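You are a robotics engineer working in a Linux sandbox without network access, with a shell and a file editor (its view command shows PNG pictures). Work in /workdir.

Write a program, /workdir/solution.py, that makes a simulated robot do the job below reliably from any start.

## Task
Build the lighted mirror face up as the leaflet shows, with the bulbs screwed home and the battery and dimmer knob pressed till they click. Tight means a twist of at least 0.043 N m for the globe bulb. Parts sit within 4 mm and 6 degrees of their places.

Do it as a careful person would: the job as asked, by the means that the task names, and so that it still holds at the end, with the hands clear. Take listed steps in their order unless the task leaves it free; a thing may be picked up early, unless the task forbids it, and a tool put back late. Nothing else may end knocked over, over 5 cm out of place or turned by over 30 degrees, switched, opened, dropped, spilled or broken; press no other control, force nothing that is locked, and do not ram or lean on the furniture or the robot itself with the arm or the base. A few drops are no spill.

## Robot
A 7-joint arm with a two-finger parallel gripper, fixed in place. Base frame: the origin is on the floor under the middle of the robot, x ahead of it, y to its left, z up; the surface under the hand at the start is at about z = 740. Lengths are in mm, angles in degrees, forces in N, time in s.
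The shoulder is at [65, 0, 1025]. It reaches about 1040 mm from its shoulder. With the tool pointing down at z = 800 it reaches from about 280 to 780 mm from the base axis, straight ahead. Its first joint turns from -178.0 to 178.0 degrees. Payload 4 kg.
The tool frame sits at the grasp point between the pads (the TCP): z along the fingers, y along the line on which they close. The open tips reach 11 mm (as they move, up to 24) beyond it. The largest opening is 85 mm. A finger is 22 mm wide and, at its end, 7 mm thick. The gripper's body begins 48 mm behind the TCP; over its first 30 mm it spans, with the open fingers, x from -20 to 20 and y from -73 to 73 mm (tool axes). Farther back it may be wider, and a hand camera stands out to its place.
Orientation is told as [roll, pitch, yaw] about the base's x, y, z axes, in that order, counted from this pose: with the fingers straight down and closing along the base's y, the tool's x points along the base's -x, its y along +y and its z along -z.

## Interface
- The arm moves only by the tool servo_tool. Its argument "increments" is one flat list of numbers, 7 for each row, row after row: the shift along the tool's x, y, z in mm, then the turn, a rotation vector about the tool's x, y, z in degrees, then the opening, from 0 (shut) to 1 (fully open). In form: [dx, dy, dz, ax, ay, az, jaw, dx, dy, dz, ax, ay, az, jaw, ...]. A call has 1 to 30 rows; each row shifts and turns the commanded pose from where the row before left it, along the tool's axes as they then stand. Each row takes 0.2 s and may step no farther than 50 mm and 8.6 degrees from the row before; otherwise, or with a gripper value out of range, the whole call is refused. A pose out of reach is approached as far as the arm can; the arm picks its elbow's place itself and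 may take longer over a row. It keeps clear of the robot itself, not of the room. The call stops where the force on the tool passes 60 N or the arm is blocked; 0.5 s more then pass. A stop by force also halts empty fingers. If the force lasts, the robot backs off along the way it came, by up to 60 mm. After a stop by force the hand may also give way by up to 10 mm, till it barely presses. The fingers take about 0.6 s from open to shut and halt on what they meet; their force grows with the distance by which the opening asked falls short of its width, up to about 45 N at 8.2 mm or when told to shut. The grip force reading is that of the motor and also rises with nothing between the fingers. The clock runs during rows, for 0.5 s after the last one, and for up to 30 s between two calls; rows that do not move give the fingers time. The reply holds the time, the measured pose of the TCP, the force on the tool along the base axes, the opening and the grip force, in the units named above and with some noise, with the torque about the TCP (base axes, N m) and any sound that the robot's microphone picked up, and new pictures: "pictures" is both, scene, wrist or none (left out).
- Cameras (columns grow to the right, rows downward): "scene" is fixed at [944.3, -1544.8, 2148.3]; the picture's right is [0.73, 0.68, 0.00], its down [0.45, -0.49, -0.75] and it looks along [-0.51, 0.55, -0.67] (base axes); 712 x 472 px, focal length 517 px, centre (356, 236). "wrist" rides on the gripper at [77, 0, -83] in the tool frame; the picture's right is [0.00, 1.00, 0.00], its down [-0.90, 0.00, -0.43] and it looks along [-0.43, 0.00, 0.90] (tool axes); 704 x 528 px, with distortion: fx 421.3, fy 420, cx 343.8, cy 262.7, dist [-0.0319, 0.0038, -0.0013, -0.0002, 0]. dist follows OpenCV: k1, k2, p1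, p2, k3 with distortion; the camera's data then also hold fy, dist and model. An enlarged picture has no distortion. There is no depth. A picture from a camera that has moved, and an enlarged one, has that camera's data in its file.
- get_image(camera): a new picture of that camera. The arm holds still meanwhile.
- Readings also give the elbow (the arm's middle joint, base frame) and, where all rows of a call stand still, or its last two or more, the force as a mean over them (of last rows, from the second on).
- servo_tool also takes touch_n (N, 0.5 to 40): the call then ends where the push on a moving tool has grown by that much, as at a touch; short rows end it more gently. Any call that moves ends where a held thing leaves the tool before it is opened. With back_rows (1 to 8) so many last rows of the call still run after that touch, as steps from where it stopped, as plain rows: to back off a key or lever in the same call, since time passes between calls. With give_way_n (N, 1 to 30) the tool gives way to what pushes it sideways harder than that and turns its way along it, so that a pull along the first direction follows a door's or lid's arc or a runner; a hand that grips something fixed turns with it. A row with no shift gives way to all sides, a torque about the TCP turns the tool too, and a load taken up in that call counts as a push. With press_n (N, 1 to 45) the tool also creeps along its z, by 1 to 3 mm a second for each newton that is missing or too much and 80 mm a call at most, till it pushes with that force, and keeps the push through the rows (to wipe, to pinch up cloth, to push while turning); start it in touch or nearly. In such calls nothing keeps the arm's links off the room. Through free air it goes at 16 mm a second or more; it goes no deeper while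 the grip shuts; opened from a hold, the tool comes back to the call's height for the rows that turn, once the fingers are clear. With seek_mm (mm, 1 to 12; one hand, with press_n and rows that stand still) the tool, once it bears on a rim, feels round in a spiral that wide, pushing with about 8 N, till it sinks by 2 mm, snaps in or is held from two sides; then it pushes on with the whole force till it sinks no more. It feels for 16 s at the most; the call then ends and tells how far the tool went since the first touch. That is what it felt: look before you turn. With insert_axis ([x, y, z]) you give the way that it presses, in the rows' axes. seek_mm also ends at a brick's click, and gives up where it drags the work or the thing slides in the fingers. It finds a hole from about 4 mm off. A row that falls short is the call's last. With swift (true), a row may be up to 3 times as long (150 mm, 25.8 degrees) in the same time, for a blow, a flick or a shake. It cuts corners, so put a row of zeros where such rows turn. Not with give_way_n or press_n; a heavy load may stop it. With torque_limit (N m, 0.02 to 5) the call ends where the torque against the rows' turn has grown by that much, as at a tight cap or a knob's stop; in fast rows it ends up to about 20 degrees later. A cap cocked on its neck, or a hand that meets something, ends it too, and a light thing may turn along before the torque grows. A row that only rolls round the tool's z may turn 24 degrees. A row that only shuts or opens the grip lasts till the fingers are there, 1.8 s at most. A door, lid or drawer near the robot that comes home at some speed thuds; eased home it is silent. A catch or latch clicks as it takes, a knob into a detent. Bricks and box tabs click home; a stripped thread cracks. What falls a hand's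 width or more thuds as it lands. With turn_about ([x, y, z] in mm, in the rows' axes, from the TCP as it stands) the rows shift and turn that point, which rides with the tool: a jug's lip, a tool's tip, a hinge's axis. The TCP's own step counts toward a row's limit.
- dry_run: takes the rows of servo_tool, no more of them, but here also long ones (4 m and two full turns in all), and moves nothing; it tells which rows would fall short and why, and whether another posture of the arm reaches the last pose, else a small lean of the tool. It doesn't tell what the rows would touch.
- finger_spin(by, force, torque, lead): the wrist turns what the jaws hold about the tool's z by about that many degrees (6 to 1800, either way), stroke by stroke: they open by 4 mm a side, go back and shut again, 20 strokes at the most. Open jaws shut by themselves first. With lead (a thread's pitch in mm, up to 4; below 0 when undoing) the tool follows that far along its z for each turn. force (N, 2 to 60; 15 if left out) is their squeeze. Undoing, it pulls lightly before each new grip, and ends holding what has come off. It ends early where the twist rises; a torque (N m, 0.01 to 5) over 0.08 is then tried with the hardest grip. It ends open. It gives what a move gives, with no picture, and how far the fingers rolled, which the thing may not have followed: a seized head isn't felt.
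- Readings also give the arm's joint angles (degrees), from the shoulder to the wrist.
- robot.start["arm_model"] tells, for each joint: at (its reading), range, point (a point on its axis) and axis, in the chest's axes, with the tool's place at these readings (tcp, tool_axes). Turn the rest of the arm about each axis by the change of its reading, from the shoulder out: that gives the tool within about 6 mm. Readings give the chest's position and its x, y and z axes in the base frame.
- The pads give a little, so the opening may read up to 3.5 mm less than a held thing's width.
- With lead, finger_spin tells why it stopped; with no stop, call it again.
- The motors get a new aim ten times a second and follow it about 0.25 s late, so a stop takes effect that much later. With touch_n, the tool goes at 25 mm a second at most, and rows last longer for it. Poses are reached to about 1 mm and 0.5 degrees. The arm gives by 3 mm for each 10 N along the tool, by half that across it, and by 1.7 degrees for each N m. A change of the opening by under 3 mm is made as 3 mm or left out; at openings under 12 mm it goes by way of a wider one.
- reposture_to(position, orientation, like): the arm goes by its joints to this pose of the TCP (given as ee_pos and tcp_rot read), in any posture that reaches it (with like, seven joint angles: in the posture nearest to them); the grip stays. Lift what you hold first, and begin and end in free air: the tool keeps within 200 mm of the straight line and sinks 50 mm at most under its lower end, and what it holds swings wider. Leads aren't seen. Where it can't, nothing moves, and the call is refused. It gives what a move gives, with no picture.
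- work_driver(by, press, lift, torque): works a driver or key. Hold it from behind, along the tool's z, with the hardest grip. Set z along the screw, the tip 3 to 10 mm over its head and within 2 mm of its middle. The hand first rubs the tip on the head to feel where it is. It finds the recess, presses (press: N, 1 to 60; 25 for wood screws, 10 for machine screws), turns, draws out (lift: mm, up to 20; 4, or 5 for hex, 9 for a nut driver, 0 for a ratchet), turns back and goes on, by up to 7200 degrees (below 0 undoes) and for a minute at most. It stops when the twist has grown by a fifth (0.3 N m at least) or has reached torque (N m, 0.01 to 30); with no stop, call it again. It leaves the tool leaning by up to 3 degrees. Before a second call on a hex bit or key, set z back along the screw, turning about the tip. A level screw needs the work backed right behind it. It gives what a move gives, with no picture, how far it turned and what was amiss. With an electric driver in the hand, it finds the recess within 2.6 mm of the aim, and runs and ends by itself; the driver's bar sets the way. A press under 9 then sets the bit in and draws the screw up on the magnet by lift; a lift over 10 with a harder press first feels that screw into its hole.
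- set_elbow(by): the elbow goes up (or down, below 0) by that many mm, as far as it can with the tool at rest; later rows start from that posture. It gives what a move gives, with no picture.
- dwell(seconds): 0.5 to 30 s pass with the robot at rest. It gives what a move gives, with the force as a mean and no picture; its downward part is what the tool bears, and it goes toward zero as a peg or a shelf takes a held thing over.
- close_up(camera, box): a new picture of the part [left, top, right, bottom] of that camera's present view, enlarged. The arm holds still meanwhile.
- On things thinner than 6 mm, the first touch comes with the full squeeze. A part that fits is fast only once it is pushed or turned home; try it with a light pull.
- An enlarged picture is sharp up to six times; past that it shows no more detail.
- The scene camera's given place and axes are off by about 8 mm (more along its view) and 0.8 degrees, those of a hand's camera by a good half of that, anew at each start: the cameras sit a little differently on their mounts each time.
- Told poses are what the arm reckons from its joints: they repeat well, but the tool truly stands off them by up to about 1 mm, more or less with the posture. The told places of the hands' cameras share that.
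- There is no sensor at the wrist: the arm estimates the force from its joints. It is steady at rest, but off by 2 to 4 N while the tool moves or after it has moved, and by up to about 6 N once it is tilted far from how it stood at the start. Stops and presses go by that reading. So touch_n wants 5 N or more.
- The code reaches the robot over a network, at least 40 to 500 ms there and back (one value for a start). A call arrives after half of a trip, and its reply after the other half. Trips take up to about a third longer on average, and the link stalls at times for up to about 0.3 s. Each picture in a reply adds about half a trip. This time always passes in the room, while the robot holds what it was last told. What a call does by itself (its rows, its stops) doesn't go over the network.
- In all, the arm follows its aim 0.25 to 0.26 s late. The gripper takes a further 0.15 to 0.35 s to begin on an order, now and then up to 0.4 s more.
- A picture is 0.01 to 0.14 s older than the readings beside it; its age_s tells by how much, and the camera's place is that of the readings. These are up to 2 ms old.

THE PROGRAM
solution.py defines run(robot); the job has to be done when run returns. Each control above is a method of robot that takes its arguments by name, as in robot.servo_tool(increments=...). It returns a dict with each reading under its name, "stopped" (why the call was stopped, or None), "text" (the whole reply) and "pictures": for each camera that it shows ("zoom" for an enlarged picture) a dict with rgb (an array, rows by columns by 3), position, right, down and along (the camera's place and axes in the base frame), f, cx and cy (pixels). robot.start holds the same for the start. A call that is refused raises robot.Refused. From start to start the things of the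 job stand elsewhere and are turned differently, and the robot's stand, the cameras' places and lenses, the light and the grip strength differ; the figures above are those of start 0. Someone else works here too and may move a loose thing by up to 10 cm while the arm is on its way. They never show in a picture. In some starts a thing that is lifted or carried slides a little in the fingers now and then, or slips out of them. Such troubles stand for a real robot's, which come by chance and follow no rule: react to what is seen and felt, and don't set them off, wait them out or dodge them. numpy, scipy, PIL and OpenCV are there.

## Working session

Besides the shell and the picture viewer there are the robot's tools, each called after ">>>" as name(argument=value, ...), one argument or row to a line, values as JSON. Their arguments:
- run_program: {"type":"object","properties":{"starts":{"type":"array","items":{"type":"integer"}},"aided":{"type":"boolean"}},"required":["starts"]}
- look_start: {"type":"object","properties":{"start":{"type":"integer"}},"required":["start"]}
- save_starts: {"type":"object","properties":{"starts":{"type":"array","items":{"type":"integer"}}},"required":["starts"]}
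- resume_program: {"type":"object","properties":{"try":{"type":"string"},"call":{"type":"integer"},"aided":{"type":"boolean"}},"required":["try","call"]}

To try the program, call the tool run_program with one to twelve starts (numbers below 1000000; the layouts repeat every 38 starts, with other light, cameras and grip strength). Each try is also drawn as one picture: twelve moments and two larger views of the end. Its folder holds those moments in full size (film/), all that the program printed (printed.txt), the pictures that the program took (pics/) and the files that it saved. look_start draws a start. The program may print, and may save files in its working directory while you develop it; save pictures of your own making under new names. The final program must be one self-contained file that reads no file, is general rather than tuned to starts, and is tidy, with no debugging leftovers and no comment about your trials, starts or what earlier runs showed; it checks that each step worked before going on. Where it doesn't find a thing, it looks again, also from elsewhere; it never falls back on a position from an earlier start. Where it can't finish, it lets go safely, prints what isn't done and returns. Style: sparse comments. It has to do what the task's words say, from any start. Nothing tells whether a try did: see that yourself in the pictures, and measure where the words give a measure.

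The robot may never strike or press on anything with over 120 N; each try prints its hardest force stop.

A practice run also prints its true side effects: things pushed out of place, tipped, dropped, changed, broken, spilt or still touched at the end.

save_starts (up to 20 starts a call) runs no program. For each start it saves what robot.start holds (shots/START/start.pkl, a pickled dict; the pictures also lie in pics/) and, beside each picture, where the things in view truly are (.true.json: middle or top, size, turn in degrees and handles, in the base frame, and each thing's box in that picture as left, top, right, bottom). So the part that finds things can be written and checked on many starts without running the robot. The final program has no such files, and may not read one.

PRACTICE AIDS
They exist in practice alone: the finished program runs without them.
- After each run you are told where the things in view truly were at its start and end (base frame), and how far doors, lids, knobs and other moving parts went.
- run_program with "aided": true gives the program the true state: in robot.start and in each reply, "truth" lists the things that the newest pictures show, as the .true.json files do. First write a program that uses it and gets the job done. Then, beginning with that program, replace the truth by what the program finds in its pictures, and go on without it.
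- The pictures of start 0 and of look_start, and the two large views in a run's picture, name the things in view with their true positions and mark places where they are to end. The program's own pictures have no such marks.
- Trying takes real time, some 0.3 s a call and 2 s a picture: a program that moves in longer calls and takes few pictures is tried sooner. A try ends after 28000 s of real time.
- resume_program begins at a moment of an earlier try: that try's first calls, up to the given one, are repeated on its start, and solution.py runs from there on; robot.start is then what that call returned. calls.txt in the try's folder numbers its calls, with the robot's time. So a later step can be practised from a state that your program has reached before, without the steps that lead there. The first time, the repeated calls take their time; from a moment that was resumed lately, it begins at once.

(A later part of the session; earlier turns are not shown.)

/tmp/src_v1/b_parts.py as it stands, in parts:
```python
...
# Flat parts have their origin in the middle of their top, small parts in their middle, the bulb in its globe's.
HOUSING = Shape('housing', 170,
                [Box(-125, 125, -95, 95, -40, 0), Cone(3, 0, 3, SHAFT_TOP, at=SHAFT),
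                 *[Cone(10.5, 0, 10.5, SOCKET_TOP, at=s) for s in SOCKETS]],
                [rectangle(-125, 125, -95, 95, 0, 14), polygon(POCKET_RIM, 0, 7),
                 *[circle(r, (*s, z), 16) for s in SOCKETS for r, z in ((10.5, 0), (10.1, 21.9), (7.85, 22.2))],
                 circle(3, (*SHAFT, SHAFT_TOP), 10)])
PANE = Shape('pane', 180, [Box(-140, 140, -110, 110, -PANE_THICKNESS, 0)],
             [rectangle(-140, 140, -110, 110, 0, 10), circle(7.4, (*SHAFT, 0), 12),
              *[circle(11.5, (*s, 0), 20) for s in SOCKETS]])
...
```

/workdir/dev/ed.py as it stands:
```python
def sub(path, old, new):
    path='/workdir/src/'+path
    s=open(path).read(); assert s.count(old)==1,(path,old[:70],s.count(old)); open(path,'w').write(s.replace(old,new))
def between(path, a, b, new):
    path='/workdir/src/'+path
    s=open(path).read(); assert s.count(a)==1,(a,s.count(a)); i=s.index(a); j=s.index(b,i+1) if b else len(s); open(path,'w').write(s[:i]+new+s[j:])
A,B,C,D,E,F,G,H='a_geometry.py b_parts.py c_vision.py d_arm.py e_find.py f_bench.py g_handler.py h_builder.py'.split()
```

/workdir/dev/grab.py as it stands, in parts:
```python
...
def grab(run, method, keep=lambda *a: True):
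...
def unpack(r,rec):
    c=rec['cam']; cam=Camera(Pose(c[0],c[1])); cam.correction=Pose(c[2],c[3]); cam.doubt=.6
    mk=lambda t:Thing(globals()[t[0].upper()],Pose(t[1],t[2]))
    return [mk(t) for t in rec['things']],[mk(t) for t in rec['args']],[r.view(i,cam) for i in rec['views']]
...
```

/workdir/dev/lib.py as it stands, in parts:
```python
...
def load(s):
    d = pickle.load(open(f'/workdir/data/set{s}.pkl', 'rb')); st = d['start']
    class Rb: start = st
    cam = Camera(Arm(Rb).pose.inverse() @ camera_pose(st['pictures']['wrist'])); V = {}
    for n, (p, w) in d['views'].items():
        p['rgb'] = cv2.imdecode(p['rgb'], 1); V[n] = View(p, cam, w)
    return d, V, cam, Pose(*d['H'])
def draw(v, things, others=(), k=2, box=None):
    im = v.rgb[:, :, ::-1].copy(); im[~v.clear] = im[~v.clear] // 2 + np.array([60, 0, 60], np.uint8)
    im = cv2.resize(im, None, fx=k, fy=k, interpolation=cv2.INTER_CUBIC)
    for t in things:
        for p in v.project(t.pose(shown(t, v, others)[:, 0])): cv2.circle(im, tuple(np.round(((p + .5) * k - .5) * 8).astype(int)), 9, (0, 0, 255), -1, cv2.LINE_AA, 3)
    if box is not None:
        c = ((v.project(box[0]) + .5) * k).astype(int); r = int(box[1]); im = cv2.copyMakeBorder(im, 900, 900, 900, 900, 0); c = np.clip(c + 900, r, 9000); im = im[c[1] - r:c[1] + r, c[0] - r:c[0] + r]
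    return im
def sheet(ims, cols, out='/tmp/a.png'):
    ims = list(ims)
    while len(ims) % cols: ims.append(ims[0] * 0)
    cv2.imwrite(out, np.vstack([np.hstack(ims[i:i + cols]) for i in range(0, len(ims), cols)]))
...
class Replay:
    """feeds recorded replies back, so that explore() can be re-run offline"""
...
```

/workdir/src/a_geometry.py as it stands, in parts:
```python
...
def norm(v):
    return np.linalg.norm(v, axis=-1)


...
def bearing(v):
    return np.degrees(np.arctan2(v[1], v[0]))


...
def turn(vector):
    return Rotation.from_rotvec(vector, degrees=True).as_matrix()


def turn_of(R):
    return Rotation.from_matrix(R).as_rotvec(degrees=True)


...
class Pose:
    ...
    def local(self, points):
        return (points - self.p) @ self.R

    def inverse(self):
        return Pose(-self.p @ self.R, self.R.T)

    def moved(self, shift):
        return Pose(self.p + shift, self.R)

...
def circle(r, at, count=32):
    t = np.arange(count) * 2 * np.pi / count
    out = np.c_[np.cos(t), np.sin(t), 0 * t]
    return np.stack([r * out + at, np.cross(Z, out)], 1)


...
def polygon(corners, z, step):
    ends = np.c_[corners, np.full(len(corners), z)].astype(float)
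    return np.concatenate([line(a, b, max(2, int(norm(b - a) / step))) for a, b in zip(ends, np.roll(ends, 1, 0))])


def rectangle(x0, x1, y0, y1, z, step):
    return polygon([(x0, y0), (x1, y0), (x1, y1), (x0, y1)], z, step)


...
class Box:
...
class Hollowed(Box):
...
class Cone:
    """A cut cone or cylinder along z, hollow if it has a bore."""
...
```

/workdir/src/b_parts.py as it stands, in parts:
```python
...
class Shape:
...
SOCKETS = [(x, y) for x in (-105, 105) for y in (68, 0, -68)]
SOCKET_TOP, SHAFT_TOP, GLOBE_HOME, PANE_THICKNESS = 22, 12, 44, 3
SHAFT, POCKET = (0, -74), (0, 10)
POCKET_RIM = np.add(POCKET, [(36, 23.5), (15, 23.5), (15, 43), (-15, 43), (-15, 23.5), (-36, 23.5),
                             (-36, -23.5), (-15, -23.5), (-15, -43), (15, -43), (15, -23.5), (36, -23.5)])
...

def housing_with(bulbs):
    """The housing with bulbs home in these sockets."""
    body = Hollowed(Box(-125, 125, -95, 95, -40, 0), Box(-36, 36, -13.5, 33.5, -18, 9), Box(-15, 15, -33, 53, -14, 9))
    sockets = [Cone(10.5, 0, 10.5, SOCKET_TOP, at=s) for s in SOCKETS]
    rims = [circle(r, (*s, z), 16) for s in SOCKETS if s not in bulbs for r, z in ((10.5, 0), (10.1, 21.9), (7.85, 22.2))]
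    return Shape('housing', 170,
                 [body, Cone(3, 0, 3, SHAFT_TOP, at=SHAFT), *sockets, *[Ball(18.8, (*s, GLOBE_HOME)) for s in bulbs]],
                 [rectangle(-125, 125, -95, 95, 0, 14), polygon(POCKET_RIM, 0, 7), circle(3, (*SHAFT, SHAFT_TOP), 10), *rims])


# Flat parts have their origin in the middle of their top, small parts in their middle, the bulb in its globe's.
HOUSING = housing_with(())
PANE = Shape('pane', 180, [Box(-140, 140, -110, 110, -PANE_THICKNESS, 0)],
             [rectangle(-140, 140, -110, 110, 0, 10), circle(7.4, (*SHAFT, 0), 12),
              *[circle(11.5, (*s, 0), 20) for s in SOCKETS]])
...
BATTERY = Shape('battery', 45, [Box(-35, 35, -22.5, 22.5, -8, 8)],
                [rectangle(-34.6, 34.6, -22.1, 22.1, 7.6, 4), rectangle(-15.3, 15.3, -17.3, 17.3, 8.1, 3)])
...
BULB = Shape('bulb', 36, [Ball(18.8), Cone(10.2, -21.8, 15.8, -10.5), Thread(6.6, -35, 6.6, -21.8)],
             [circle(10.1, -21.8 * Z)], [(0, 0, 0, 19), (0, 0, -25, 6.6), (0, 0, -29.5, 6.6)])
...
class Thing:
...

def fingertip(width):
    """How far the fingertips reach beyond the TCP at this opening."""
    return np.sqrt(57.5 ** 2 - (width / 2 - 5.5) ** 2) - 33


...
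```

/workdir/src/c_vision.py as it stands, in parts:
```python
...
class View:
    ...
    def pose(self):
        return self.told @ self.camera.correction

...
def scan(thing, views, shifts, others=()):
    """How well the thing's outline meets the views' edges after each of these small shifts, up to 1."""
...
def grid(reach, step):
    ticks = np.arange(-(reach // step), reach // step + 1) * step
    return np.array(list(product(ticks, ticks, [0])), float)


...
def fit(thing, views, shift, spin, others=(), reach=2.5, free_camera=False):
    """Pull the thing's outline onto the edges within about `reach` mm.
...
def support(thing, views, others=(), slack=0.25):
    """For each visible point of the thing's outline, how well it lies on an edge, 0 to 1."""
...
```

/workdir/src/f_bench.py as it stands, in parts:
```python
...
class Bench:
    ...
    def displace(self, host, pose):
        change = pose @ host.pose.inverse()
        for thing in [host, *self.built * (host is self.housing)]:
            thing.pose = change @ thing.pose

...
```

```bash
cd /workdir; cp -r src /tmp/src_before_asm; python - <<'E'
exec(open('/workdir/dev/ed.py').read())
between(B,'def housing_with(bulbs):','# Flat parts have','')
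sub(B,"HOUSING = housing_with(())\n","""HOUSING = Shape('housing', 170,
                [Hollowed(Box(-125, 125, -95, 95, -40, 0), Box(-36, 36, -13.5, 33.5, -18, 9), Box(-15, 15, -33, 53, -18, 9)),
                 Cone(6, 0, 6, 3, at=SHAFT), Cone(3, 3, 3, 10.4, at=SHAFT), Cone(3, 10.4, 1.8, 12.4, at=SHAFT),
                 *[Cone(10.5, 0, 10.5, SOCKET_TOP, at=s) for s in SOCKETS]],
                [rectangle(-125, 125, -95, 95, 0, 14), polygon(POCKET_RIM, 0, 7),
                 circle(6, (*SHAFT, 3), 12), circle(1.8, (*SHAFT, 12.4), 6),
                 *[circle(r, (*s, z), 16) for s in SOCKETS for r, z in ((10.5, 0), (10.1, 21.9), (7.85, 22.2))]])
""")
sub(B,"SOCKET_TOP, SHAFT_TOP, GLOBE_HOME, PANE_THICKNESS = 22, 12, 44, 3","SOCKET_TOP, GLOBE_HOME, PANE_THICKNESS = 22, 44, 3")
sub(B,'''def fingertip(width):''','''class Assembly(Thing):
    """A host and parts that are built onto it, as one rigid thing."""

    def __init__(self, host, parts):
        super().__init__(host.shape, host.pose)
        self.members = [Thing(t.shape, host.pose.inverse() @ t.pose) for t in [host, *parts]]

    def outline(self, eye, others=()):
        eye, back = self.pose.local(eye), self.pose.inverse()
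        others = [*self.members, *[Thing(t.shape, back @ t.pose) for t in others]]
        return np.concatenate([t.outline(eye, others) @ t.pose.R.T + [t.pose.p, 0 * Z] for t in self.members])


def fingertip(width):''')
E
sed -n 1,30p src/b_parts.py
cat > /tmp/g3.py <<'E'
__name__='x'; exec(open('/workdir/dev/grab.py').read())
run=sys.argv[1]; r=Replay(run); REC=pickle.load(open(f'data/grab_{run}_track.pkl','rb'))
rng=np.random.default_rng(0)
H0=None
for rec in REC[int(sys.argv[2]):]:
    if rec['args'][0][0]!='housing': continue
    th,args,vs=unpack(r,rec); h=th[0]; built=[th[i] for i in rec['built']]; load=args[1:]
    T=[t for t in rec['T'] if 'housing' in t['name']]
    if not T: continue
    true=Pose((*T[0]['centre'][:2],786),turn(T[0]['yaw']*Z))
    if true.R[:,0]@h.pose.R[:,0]<0: true=true@Pose(R=turn(180*Z))
    start=Pose(true.p+np.r_[rng.uniform(-3,3,2),0],true.R)
    ch=start@h.pose.inverse()
    for t in [h,*built]: t.pose=ch@t.pose
    others=[t for t in th if t is not h and t not in built]+load
    t0=time.time()
    whole=Assembly(h,built); shifts=grid(5,.5); sc=scan(whole,vs,shifts,others); whole.pose=whole.pose.moved(shifts[sc.argmax()])
    second=sc[norm(shifts-shifts[sc.argmax()])>2.5].max()
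    s1=fit(whole,vs,(1,1,.01),.01,others,reach=1.2); e1=whole.pose.p-true.p; n1=len(support(whole,vs,others))
    firm=Assembly(h,[t for t in built if t.shape is BULB]); firm.pose=whole.pose
    ch=whole.pose@h.pose.inverse(); rest=[Thing(t.shape,ch@t.pose) for t in built if t.shape is not BULB]
    s2=fit(firm,vs,(.7,.7,.01),.01,others+rest,reach=1.2); e2=firm.pose.p-true.p; n2=len(support(firm,vs,others+rest))
    print(rec['i'],len(built),len(vs),f'scan {sc.max():.2f}/{second:.2f} whole {s1:.2f} n{n1}',e1[:2].round(1),f'firm {s2:.2f} n{n2}',e2[:2].round(1),f'{time.time()-t0:.1f}s',T[0]['yaw'])
E
python /tmp/g3.py 030_start0 0
```

```text
# ---------------------------------------------------------------- the parts of the kit

class Shape:
    def __init__(self, name, size, solids, edges, spheres=()):
        self.name, self.size, self.solids = name, size, solids
        self.edges = np.concatenate([NO_CURVE, *edges])
        self.spheres = np.array([(*p, 0) for p in self.edges[::3, 0]] + list(spheres))


SOCKETS = [(x, y) for x in (-105, 105) for y in (68, 0, -68)]
SOCKET_TOP, GLOBE_HOME, PANE_THICKNESS = 22, 44, 3
SHAFT, POCKET = (0, -74), (0, 10)
POCKET_RIM = np.add(POCKET, [(36, 23.5), (15, 23.5), (15, 43), (-15, 43), (-15, 23.5), (-36, 23.5),
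                             (-36, -23.5), (-15, -23.5), (-15, -43), (15, -43), (15, -23.5), (36, -23.5)])
TRAY_HOLES = [(x, y, 0) for x in (-70, 0, 70) for y in (-35, 35)]


# Flat parts have their origin in the middle of their top, small parts in their middle, the bulb in its globe's.
HOUSING = Shape('housing', 170,
                [Hollowed(Box(-125, 125, -95, 95, -40, 0), Box(-36, 36, -13.5, 33.5, -18, 9), Box(-15, 15, -33, 53, -18, 9)),
                 Cone(6, 0, 6, 3, at=SHAFT), Cone(3, 3, 3, 10.4, at=SHAFT), Cone(3, 10.4, 1.8, 12.4, at=SHAFT),
                 *[Cone(10.5, 0, 10.5, SOCKET_TOP, at=s) for s in SOCKETS]],
                [rectangle(-125, 125, -95, 95, 0, 14), polygon(POCKET_RIM, 0, 7),
                 circle(6, (*SHAFT, 3), 12), circle(1.8, (*SHAFT, 12.4), 6),
                 *[circle(r, (*s, z), 16) for s in SOCKETS for r, z in ((10.5, 0), (10.1, 21.9), (7.85, 22.2))]])
PANE = Shape('pane', 180, [Box(-140, 140, -110, 110, -PANE_THICKNESS, 0)],
             [rectangle(-140, 140, -110, 110, 0, 10), circle(7.4, (*SHAFT, 0), 12),
              *[circle(11.5, (*s, 0), 20) for s in SOCKETS]])
TRAY = Shape('tray', 110, [Box(-90, 90, -55, 55, -15, 0)],
46 0 1 scan 0.39/0.26 whole 0.83 n123 [0.1 0. ] firm 0.84 n123 [0.1 0. ] 0.3s -45.0
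48 0 2 scan 0.59/0.37 whole 0.61 n289 [0.1 0.2] firm 0.61 n289 [0.1 0.2] 0.7s -45.0
105 1 2 scan 0.72/0.55 whole 0.67 n584 [0.  0.3] firm 0.67 n584 [0.  0.3] 0.7s -45.0
115 2 1 scan 0.48/0.35 whole 0.52 n242 [0.7 1.4] firm 0.62 n139 [0.6 1.6] 0.5s -45.0
117 2 2 scan 0.64/0.52 whole 0.52 n373 [0.8 1.2] firm 0.58 n209 [0.8 1.3] 0.9s -45.0
136 3 1 scan 0.26/0.18 whole 0.66 n142 [0.1 0.8] firm 0.73 n83 [-0.   1.1] 0.5s -45.0
138 3 2 scan 0.54/0.32 whole 0.71 n273 [-0.3  0.7] firm 0.77 n165 [-0.2  0.8] 1.0s -45.0
157 4 1 scan 0.73/0.49 whole 0.62 n427 [0.7 1.1] firm 0.69 n192 [0.5 0.7] 0.6s -45.0
159 4 2 scan 0.75/0.47 whole 0.60 n673 [0.7 0.8] firm 0.68 n313 [0.4 0.5] 1.2s -45.0
176 5 1 scan 0.68/0.41 whole 0.59 n433 [-0.5  0.1] firm 0.64 n156 [-0.4 -0.1] 0.6s -45.0
178 5 2 scan 0.70/0.42 whole 0.57 n617 [-0.4  0.1] firm 0.65 n224 [-0.3  0. ] 1.3s -45.0
194 6 1 scan 0.51/0.37 whole 0.53 n363 [1.2 0. ] firm 0.63 n157 [ 1.4 -0.1] 0.7s -45.0
196 6 2 scan 0.62/0.38 whole 0.48 n675 [0.8 0.2] firm 0.52 n299 [0.8 0. ] 1.5s -45.0
213 7 1 scan 0.45/0.30 whole 0.67 n330 [0.5 0.2] firm 0.76 n122 [0.3 0. ] 0.7s -45.0
215 7 2 scan 0.65/0.44 whole 0.52 n626 [0.3 0.4] firm 0.61 n235 [0.3 0.2] 1.5s -45.0
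234 8 1 scan 0.52/0.31 whole 0.63 n458 [-0.4  0.3] firm 0.69 n148 [-0.2 -0.1] 0.8s -45.0
236 8 2 scan 0.68/0.38 whole 0.61 n867 [-0.3  0.5] firm 0.69 n277 [-0.2  0.1] 1.6s -45.0
264 9 1 scan 0.55/0.36 whole 0.66 n457 [1.1 1.2] firm 0.69 n148 [1.4 1.2] 0.9s -45.0
266 9 2 scan 0.61/0.37 whole 0.60 n527 [1.1 1.1] firm 0.66 n162 [1.3 0.9] 1.8s -45.0
294 10 1 scan 0.59/0.38 whole 0.57 n515 [0.3 0.3] firm 0.65 n165 [ 0.3 -0.1] 1.0s -45.0
296 10 2 scan 0.57/0.35 whole 0.49 n905 [-0.   0.5] firm 0.59 n292 [0.1 0.1] 1.9s -45.0
324 11 1 scan 0.62/0.38 whole 0.53 n649 [-0.1  0.2] firm 0.65 n263 [-0. -0.] 1.1s -45.0
326 11 2 scan 0.57/0.30 whole 0.50 n907 [-0.1  0.3] firm 0.64 n354 [-0.   0.1] 2.2s -45.0
381 12 1 scan 0.60/0.40 whole 0.54 n561 [0.  0.5] firm 0.56 n215 [0. 0.] 1.2s -45.0
383 12 2 scan 0.53/0.34 whole 0.42 n968 [ 0.5 -0.3] firm 0.47 n360 [ 0.7 -0.5] 2.5s -45.0
462 13 1 scan 0.39/0.23 whole 0.62 n372 [0.1 0.2] firm 0.73 n143 [ 0.2 -0. ] 1.3s -45.0
464 13 2 scan 0.60/0.29 whole 0.58 n689 [-0.2  0.6] firm 0.68 n271 [-0.2  0.4] 2.6s -45.0
489 14 1 scan 0.11/0.08 whole 0.39 n161 [0.9 1. ] firm 0.44 n60 [0.9 0.7] 1.4s -45.0
491 14 2 scan 0.10/0.08 whole 0.21 n343 [ 2.6 -3.2] firm 0.25 n135 [ 3.1 -3.3] 2.7s -45.0
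497 14 2 scan 0.42/0.40 whole 0.19 n1426 [3.6 2.1] firm 0.18 n706 [3.5 1.9] 2.6s -45.0
500 14 1 scan 0.01/-0.00 whole 0.08 n273 [ 4.9 -6. ] firm 0.06 n163 [ 4.4 -5.4] 1.4s -45.0
502 14 2 scan 0.00/-0.01 whole 0.09 n410 [2.9 6.1] firm 0.12 n218 [2.4 7. ] 2.7s -45.0
508 14 2 scan 0.19/0.19 whole 0.08 n1511 [3.5 2.3] firm 0.05 n893 [3.1 1.8] 2.5s -45.0
514 14 2 scan 0.21/0.19 whole 0.09 n1447 [3.3 7.4] firm 0.07 n858 [2.8 7.6] 2.6s -45.0
537 14 1 scan 0.01/0.00 whole 0.07 n274 [ 5. -6.] firm 0.07 n168 [ 5.  -5.5] 1.4s -45.0
539 14 2 scan 0.07/0.04 whole 0.15 n373 [5.  8.4] firm 0.16 n200 [5.2 8.5] 2.7s -45.0
545 14 2 scan 0.19/0.18 whole 0.08 n1506 [5.1 1.3] firm 0.06 n901 [5.7 0.7] 2.6s -45.0
551 14 2 scan 0.21/0.19 whole 0.10 n1478 [5.6 2.2] firm 0.06 n886 [5.7 1.9] 2.7s -45.0
574 14 1 scan 0.05/0.03 whole 0.15 n222 [5.  8.6] firm 0.14 n134 [5.1 9. ] 1.5s -45.0
576 14 2 scan 0.05/0.02 whole 0.11 n400 [6.9 4.9] firm 0.09 n210 [6.5 4.9] 2.8s -45.0
582 14 2 scan 0.21/0.20 whole 0.09 n1520 [6.7 2.9] firm 0.07 n903 [6.9 2.2] 2.8s -45.0
588 14 2 scan 0.01/-0.00 whole 0.05 n1835 [3.9 1.5] firm 0.04 n1036 [3.6 0.5] 2.5s -45.0
611 14 1 scan -0.00/-0.00 whole 0.05 n391 [ 3.1 -1.3] firm 0.07 n219 [ 3.5 -2. ] 1.3s -45.0
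613 14 2 scan 0.05/0.04 whole 0.05 n669 [ 6.  -0.1] firm 0.05 n370 [ 6.  -0.8] 2.5s -45.0
619 14 2 scan -0.01/-0.02 whole 0.05 n1980 [-8.1  6.4] firm 0.06 n1123 [-8.8  5.7] 2.5s -45.0
625 14 2 scan 0.00/-0.00 whole 0.04 n1804 [6.2 8.6] firm 0.03 n1020 [6.  8.5] 2.4s -45.0
648 14 1 scan 0.04/0.03 whole 0.10 n267 [2.9 8.4] firm 0.07 n139 [3.  8.4] 1.2s -45.0
```

```bash
cd /workdir; cat > /tmp/g4.py <<'E'
__name__='x'; exec(open('/workdir/dev/grab.py').read())
run=sys.argv[1]; r=Replay(run); REC=pickle.load(open(f'data/grab_{run}_track.pkl','rb'))
want=list(map(int,sys.argv[2:])); ims=[]
for rec in REC:
    if rec['i'] in want:
        th,args,vs=unpack(r,rec); h=th[0]; built=[th[i] for i in rec['built']]
        T=[t for t in rec['T'] if 'housing' in t['name']]
        print(rec['i'],h.pose.p,bearing(h.pose.R[:,0]),T, rec['cam'][2], turn_of(rec['cam'][3]))
        true=Pose((*T[0]['centre'][:2],786),turn(T[0]['yaw']*Z)); ch=true@h.pose.inverse()
        for t in [h,*built]: t.pose=ch@t.pose
        print([np.round(h.pose.local(t.pose.p),1) for t in built])
        for v in vs[-2:]: ims.append(draw(v,[Assembly(h,built)],(),k=1))
sheet(ims,2)
E
python /tmp/g4.py 030_start0 464 497
```

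```text
464 [330.67 542.43 785.89] -45.26719643008205 [{'name': 'mirror housing', 'centre': [330.0, 542.0, 777.0], 'size': [250.0, 190.0, 62.0], 'yaw': -45.0, 'tilt': 0, 'foot_top_z': [746.0, 808.0]}] [ 1.18 -0.15 -3.15] [ 0.18 -0.25  0.08]
[array([-0. , 10. , -9.5]), array([-1.1,  0.3,  3. ]), array([-105.3,   68.3,   10.7]), array([-105.3,   68.3,   44. ]), array([105.2,  68.1,  10.9]), array([105.2,  68.1,  44.4]), array([-105.3,    0.1,   11.1]), array([-105.3,    0.1,   43.8]), array([-105.2,  -68.1,   10.3]), array([-105.2,  -68.1,   43.8]), array([105.3,  -0.1,  10.7]), array([105.3,  -0.1,  44.2]), array([105.3, -68.3,  10.7])]
497 [330.01 542.05 785.88] -45.35866359111845 [{'name': 'mirror housing', 'centre': [330.0, 542.0, 777.0], 'size': [250.0, 190.0, 62.0], 'yaw': -45.0, 'tilt': 0, 'foot_top_z': [746.0, 808.0]}] [ 1.18 -0.15 -3.15] [ 0.18 -0.25  0.08]
[array([-0.1, 10.3, -9.6]), array([-1.1,  0.4,  3. ]), array([-108.2,   70.8,   10.8]), array([-108.2,   70.8,   44.5]), array([107.1,  69.1,  11. ]), array([107.1,  69.1,  44.9]), array([-107.6,    0.9,   11.2]), array([-107.6,    0.9,   44.3]), array([-107.1,  -69.1,   10.4]), array([-107.1,  -69.1,   44.3]), array([107.6,  -0.9,  10.8]), array([107.6,  -0.9,  44.7]), array([108.2, -70.8,  10.8]), array([108.2, -70.8,  44.5])]
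```

View /tmp/a.png

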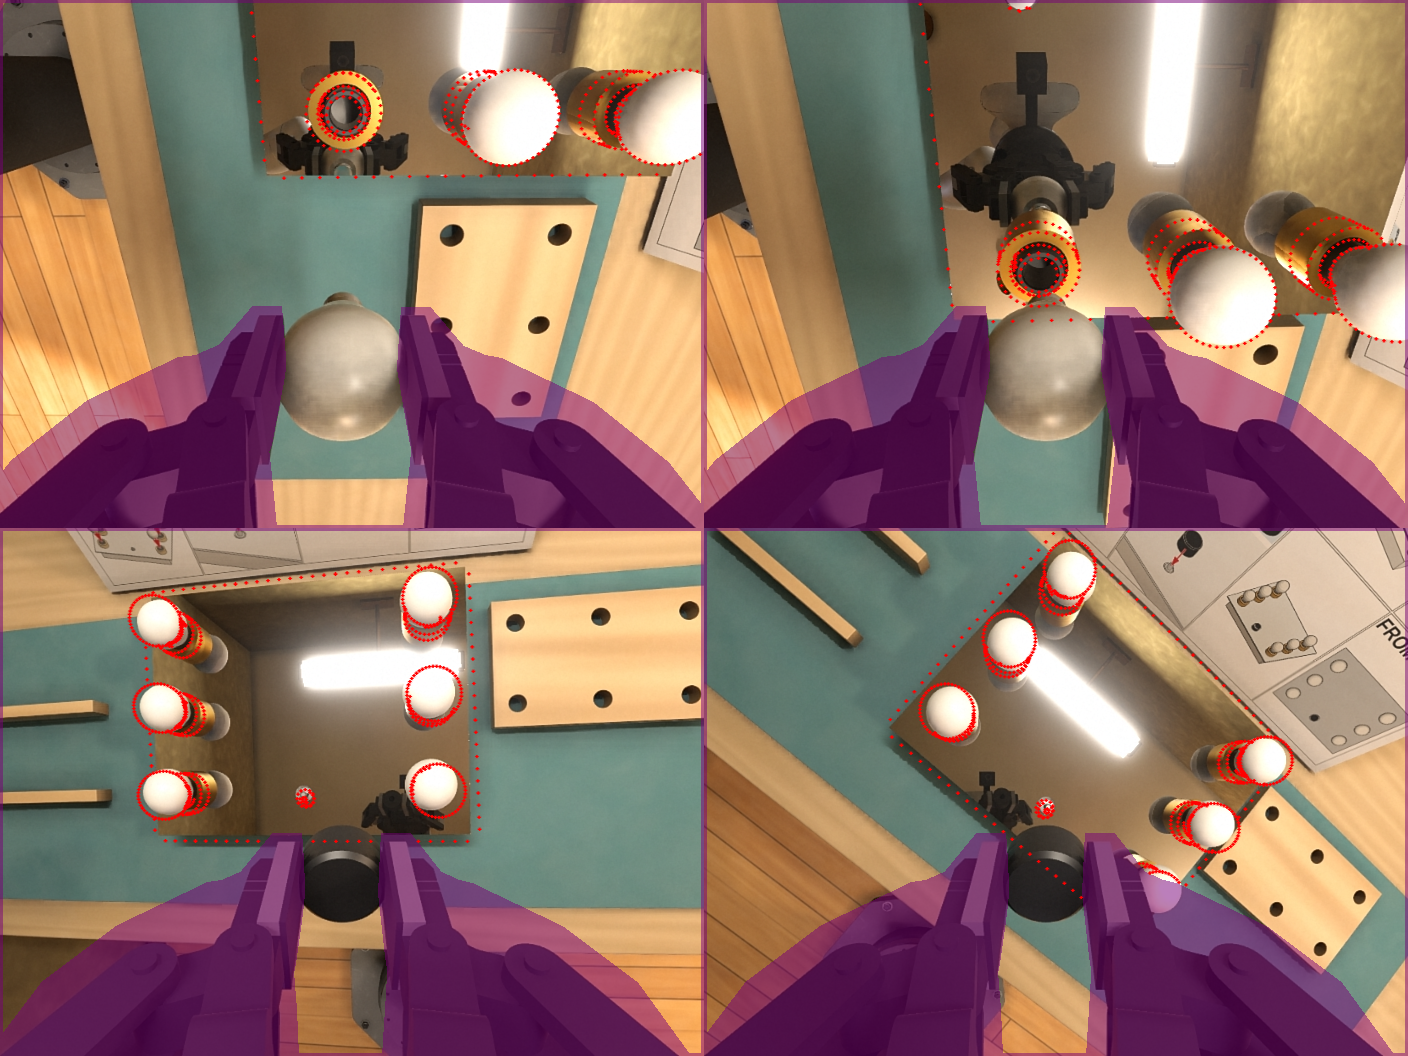

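```bash
cd /workdir
python - <<'E'
s=open('/tmp/g3.py').read()
s=s.replace("    ch=start@h.pose.inverse()\n    for t in [h,*built]: t.pose=ch@t.pose\n","""    for t in built:
        q=h.pose.local(t.pose.p)
        if t.shape is PANE: q=np.array([q[0],q[1],3]) if rec['i']<400 else pq; pq=q
        elif t.shape is BATTERY: q=np.array([0,10,-10.])
        else: s=min(SOCKETS,key=lambda s:norm(q[:2]-s)); q=np.array([*s,44. if t.shape is BULB else 10.])
        t.pose=start@Pose(q)
    h.pose=start
""")
open('/tmp/g3.py','w').write(s)
E
python /tmp/g3.py 030_start0 22 | head -30;  python /tmp/g3.py 030_start33 0 | head -60
```

```text
326 11 2 scan 0.58/0.34 whole 0.52 n919 [-0.   0.4] firm 0.65 n355 [-0.1  0.1] 2.3s -45.0
381 12 1 scan 0.60/0.37 whole 0.55 n555 [0.2 0.5] firm 0.56 n216 [0. 0.] 1.3s -45.0
383 12 2 scan 0.54/0.33 whole 0.44 n966 [ 0.5 -0.3] firm 0.49 n362 [ 0.7 -0.6] 2.5s -45.0
462 13 1 scan 0.40/0.21 whole 0.66 n371 [0.2 0.2] firm 0.76 n142 [ 0.4 -0.1] 1.3s -45.0
464 13 2 scan 0.63/0.31 whole 0.63 n693 [0.1 0.2] firm 0.73 n291 [0.1 0.1] 2.8s -45.0
489 14 1 scan 0.16/0.07 whole 0.54 n175 [-0.1 -0.1] firm 0.60 n67 [-0.1 -0.3] 1.5s -45.0
491 14 2 scan 0.30/0.16 whole 0.41 n441 [0.8 0.1] firm 0.46 n176 [1.  0.1] 3.1s -45.0
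497 14 2 scan 0.59/0.47 whole 0.55 n1447 [0.4 0.1] firm 0.70 n715 [ 0.4 -0.1] 2.9s -45.0
500 14 1 scan 0.18/0.12 whole 0.53 n196 [-0.1  0.4] firm 0.61 n87 [-0.2  0.4] 1.5s -45.0
502 14 2 scan 0.31/0.17 whole 0.44 n445 [0.1 0.4] firm 0.52 n152 [0.1 0.2] 3.0s -45.0
508 14 2 scan 0.59/0.47 whole 0.54 n1446 [0.5 0.1] firm 0.67 n714 [ 0.5 -0.1] 2.9s -45.0
514 14 2 scan 0.62/0.44 whole 0.58 n1449 [0.5 0.1] firm 0.70 n709 [ 0.5 -0.1] 2.8s -45.0
537 14 1 scan 0.19/0.10 whole 0.57 n190 [-0.3  0.4] firm 0.63 n83 [-0.4  0.4] 1.5s -45.0
539 14 2 scan 0.33/0.19 whole 0.43 n456 [ 0.2 -0. ] firm 0.47 n165 [ 0.4 -0.4] 2.9s -45.0
545 14 2 scan 0.59/0.48 whole 0.53 n1450 [0.3 0.1] firm 0.64 n717 [ 0.4 -0.1] 2.8s -45.0
551 14 2 scan 0.61/0.47 whole 0.54 n1442 [0.5 0.2] firm 0.61 n711 [ 0.6 -0. ] 2.8s -45.0
574 14 1 scan 0.19/0.10 whole 0.56 n190 [-0.1  0.6] firm 0.63 n83 [-0.2  0.6] 1.5s -45.0
576 14 2 scan 0.34/0.17 whole 0.45 n453 [0.2 0.4] firm 0.51 n162 [0.3 0.1] 3.0s -45.0
582 14 2 scan 0.58/0.47 whole 0.48 n1451 [-0.   0.6] firm 0.58 n714 [0.2 0.3] 2.9s -45.0
588 14 2 scan 0.62/0.44 whole 0.56 n1448 [ 0.6 -0.1] firm 0.67 n719 [ 0.6 -0.3] 3.0s -45.0
611 14 1 scan 0.31/0.17 whole 0.57 n324 [0.2 0.5] firm 0.62 n149 [0.1 0.5] 1.5s -45.0
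613 14 2 scan 0.58/0.31 whole 0.54 n704 [0.5 0.5] firm 0.57 n301 [0.4 0.5] 3.1s -45.0
619 14 2 scan 0.56/0.46 whole 0.44 n1440 [0.4 0.3] firm 0.52 n709 [ 0.3 -0. ] 3.0s -45.0
625 14 2 scan 0.60/0.46 whole 0.52 n1432 [ 0.6 -0.1] firm 0.58 n714 [ 0.6 -0.4] 3.0s -45.0
648 14 1 scan 0.31/0.20 whole 0.52 n321 [ 0.9 -1.2] firm 0.68 n140 [ 1.4 -1.4] 1.6s -45.0
46 0 1 scan 0.39/0.24 whole 0.78 n122 [1.2 0.3] firm 0.78 n122 [1.1 0.3] 0.4s -45.0
48 0 2 scan 0.51/0.31 whole 0.50 n266 [0.8 0.2] firm 0.51 n266 [0.8 0.2] 0.7s -45.0
194 1 2 scan 0.74/0.56 whole 0.62 n565 [-0.2  0.4] firm 0.62 n565 [-0.2  0.3] 0.8s -45.0
204 2 1 scan 0.38/0.27 whole 0.60 n192 [0.3 1. ] firm 0.62 n128 [0.2 0.9] 0.5s -45.0
206 2 2 scan 0.63/0.51 whole 0.56 n377 [0.2 0.8] firm 0.58 n255 [0.2 0.8] 1.0s -45.0
222 3 1 scan 0.60/0.39 whole 0.54 n343 [0.3 0.8] firm 0.55 n167 [0.2 0.8] 0.6s -45.0
224 3 2 scan 0.61/0.42 whole 0.50 n511 [0.2 0.7] firm 0.51 n270 [0.2 0.7] 1.2s -45.0
240 4 1 scan 0.32/0.22 whole 0.58 n200 [-0.3  0.8] firm 0.60 n108 [-0.5  0.7] 0.6s -45.0
242 4 2 scan 0.66/0.39 whole 0.59 n441 [-0.2  0.4] firm 0.60 n211 [-0.4  0.5] 1.2s -45.0
258 5 1 scan 0.44/0.26 whole 0.68 n276 [0.4 1. ] firm 0.66 n128 [0.3 1. ] 0.7s -45.0
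260 5 2 scan 0.74/0.43 whole 0.67 n536 [0.2 0.8] firm 0.67 n251 [0.1 0.8] 1.4s -45.0
276 6 1 scan 0.32/0.19 whole 0.69 n215 [-0.4  0.9] firm 0.75 n80 [-0.4  0.6] 0.7s -45.0
278 6 2 scan 0.59/0.32 whole 0.64 n435 [-0.5  0.6] firm 0.69 n156 [-0.5  0.3] 1.4s -45.0
294 7 1 scan 0.37/0.23 whole 0.70 n272 [0.2 0.6] firm 0.72 n96 [0.1 0.4] 0.8s -45.0
296 7 2 scan 0.71/0.40 whole 0.69 n528 [0.1 0.6] firm 0.70 n188 [-0.1  0.4] 1.6s -45.0
315 8 1 scan 0.65/0.42 whole 0.58 n505 [-0.4  1.3] firm 0.52 n161 [-0.1  1.2] 0.9s -45.0
317 8 2 scan 0.58/0.39 whole 0.49 n1161 [-0.5  1.4] firm 0.43 n364 [-0.3  1.4] 1.7s -45.0
323 8 2 scan 0.74/0.61 whole 0.59 n1802 [-0.8  0.6] firm 0.52 n547 [-0.7  0.7] 1.6s -45.0
326 8 1 scan 0.65/0.42 whole 0.56 n506 [-0.3  1.2] firm 0.51 n161 [-0.   1.2] 0.9s -45.0
328 8 2 scan 0.59/0.42 whole 0.48 n1168 [-0.4  1.3] firm 0.43 n368 [-0.2  1.3] 1.7s -45.0
334 8 2 scan 0.73/0.60 whole 0.58 n1797 [-0.6  1. ] firm 0.51 n547 [-0.5  1.1] 1.6s -45.0
337 8 1 scan 0.65/0.43 whole 0.57 n509 [-0.   1.5] firm 0.51 n162 [0.2 1.4] 0.9s -45.0
339 8 2 scan 0.58/0.39 whole 0.48 n1172 [-0.2  1.6] firm 0.42 n368 [-0.   1.5] 1.7s -45.0
345 8 2 scan 0.73/0.62 whole 0.59 n1802 [-0.6  1. ] firm 0.53 n549 [-0.6  1.1] 1.6s -45.0
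374 8 1 scan 0.58/0.40 whole 0.65 n472 [-0.4  1.1] firm 0.60 n148 [-0.2  1. ] 0.8s -45.0
376 8 2 scan 0.65/0.42 whole 0.56 n559 [-0.4  1. ] firm 0.53 n168 [-0.1  0.9] 1.6s -45.0
404 9 1 scan 0.51/0.36 whole 0.69 n434 [0.7 0.9] firm 0.67 n124 [0.4 0.9] 0.9s -45.0
406 9 2 scan 0.71/0.45 whole 0.62 n742 [0.5 1. ] firm 0.63 n223 [0.4 1.1] 1.8s -45.0
434 10 1 scan 0.63/0.40 whole 0.54 n610 [0.1 1. ] firm 0.57 n243 [0.1 0.7] 1.1s -45.0
436 10 2 scan 0.59/0.32 whole 0.48 n995 [-0.2  0.9] firm 0.52 n366 [-0.1  0.7] 2.1s -45.0
491 11 1 scan 0.44/0.32 whole 0.64 n395 [1.5 0.8] firm 0.75 n130 [1.1 0.6] 1.1s -45.0
493 11 2 scan 0.65/0.38 whole 0.58 n726 [1.3 0.7] firm 0.65 n265 [0.8 0.7] 2.2s -45.0
563 12 1 scan 0.29/0.21 whole 0.73 n221 [ 0.4 -0.6] firm 0.78 n54 [ 0.6 -0.6] 1.2s -45.0
565 12 2 scan 0.47/0.25 whole 0.63 n378 [ 0.3 -0.3] firm 0.64 n141 [ 0.3 -0.3] 2.4s -45.0
588 13 2 scan 0.68/0.46 whole 0.57 n762 [ 0.4 -0.8] firm 0.57 n269 [ 0.3 -0.7] 2.7s -45.0
594 13 2 scan 0.63/0.50 whole 0.54 n1529 [-0.  -0.8] firm 0.61 n688 [-0.2 -0.9] 2.7s -45.0
600 13 2 scan 0.63/0.48 whole 0.52 n1507 [-0.  -0.8] firm 0.57 n677 [-0.1 -0.9] 2.8s -45.0
609 13 2 scan 0.68/0.49 whole 0.55 n766 [ 0.3 -0.7] firm 0.54 n274 [ 0.1 -0.6] 2.7s -45.0
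615 13 2 scan 0.63/0.52 whole 0.53 n1530 [ 0.1 -0.8] firm 0.61 n688 [-0. -1.] 2.8s -45.0
621 13 2 scan 0.62/0.47 whole 0.52 n1504 [ 0.1 -0.9] firm 0.57 n677 [ 0.  -1.1] 2.8s -45.0
630 13 2 scan 0.68/0.46 whole 0.55 n771 [ 0.1 -0.8] firm 0.53 n274 [-0.1 -0.8] 2.8s -45.0
636 13 2 scan 0.63/0.52 whole 0.55 n1530 [ 0.  -0.6] firm 0.62 n689 [-0.1 -0.8] 2.8s -45.0
642 13 2 scan 0.62/0.47 whole 0.51 n1514 [ 0. -1.] firm 0.56 n678 [-0.  -1.1] 2.8s -45.0
```

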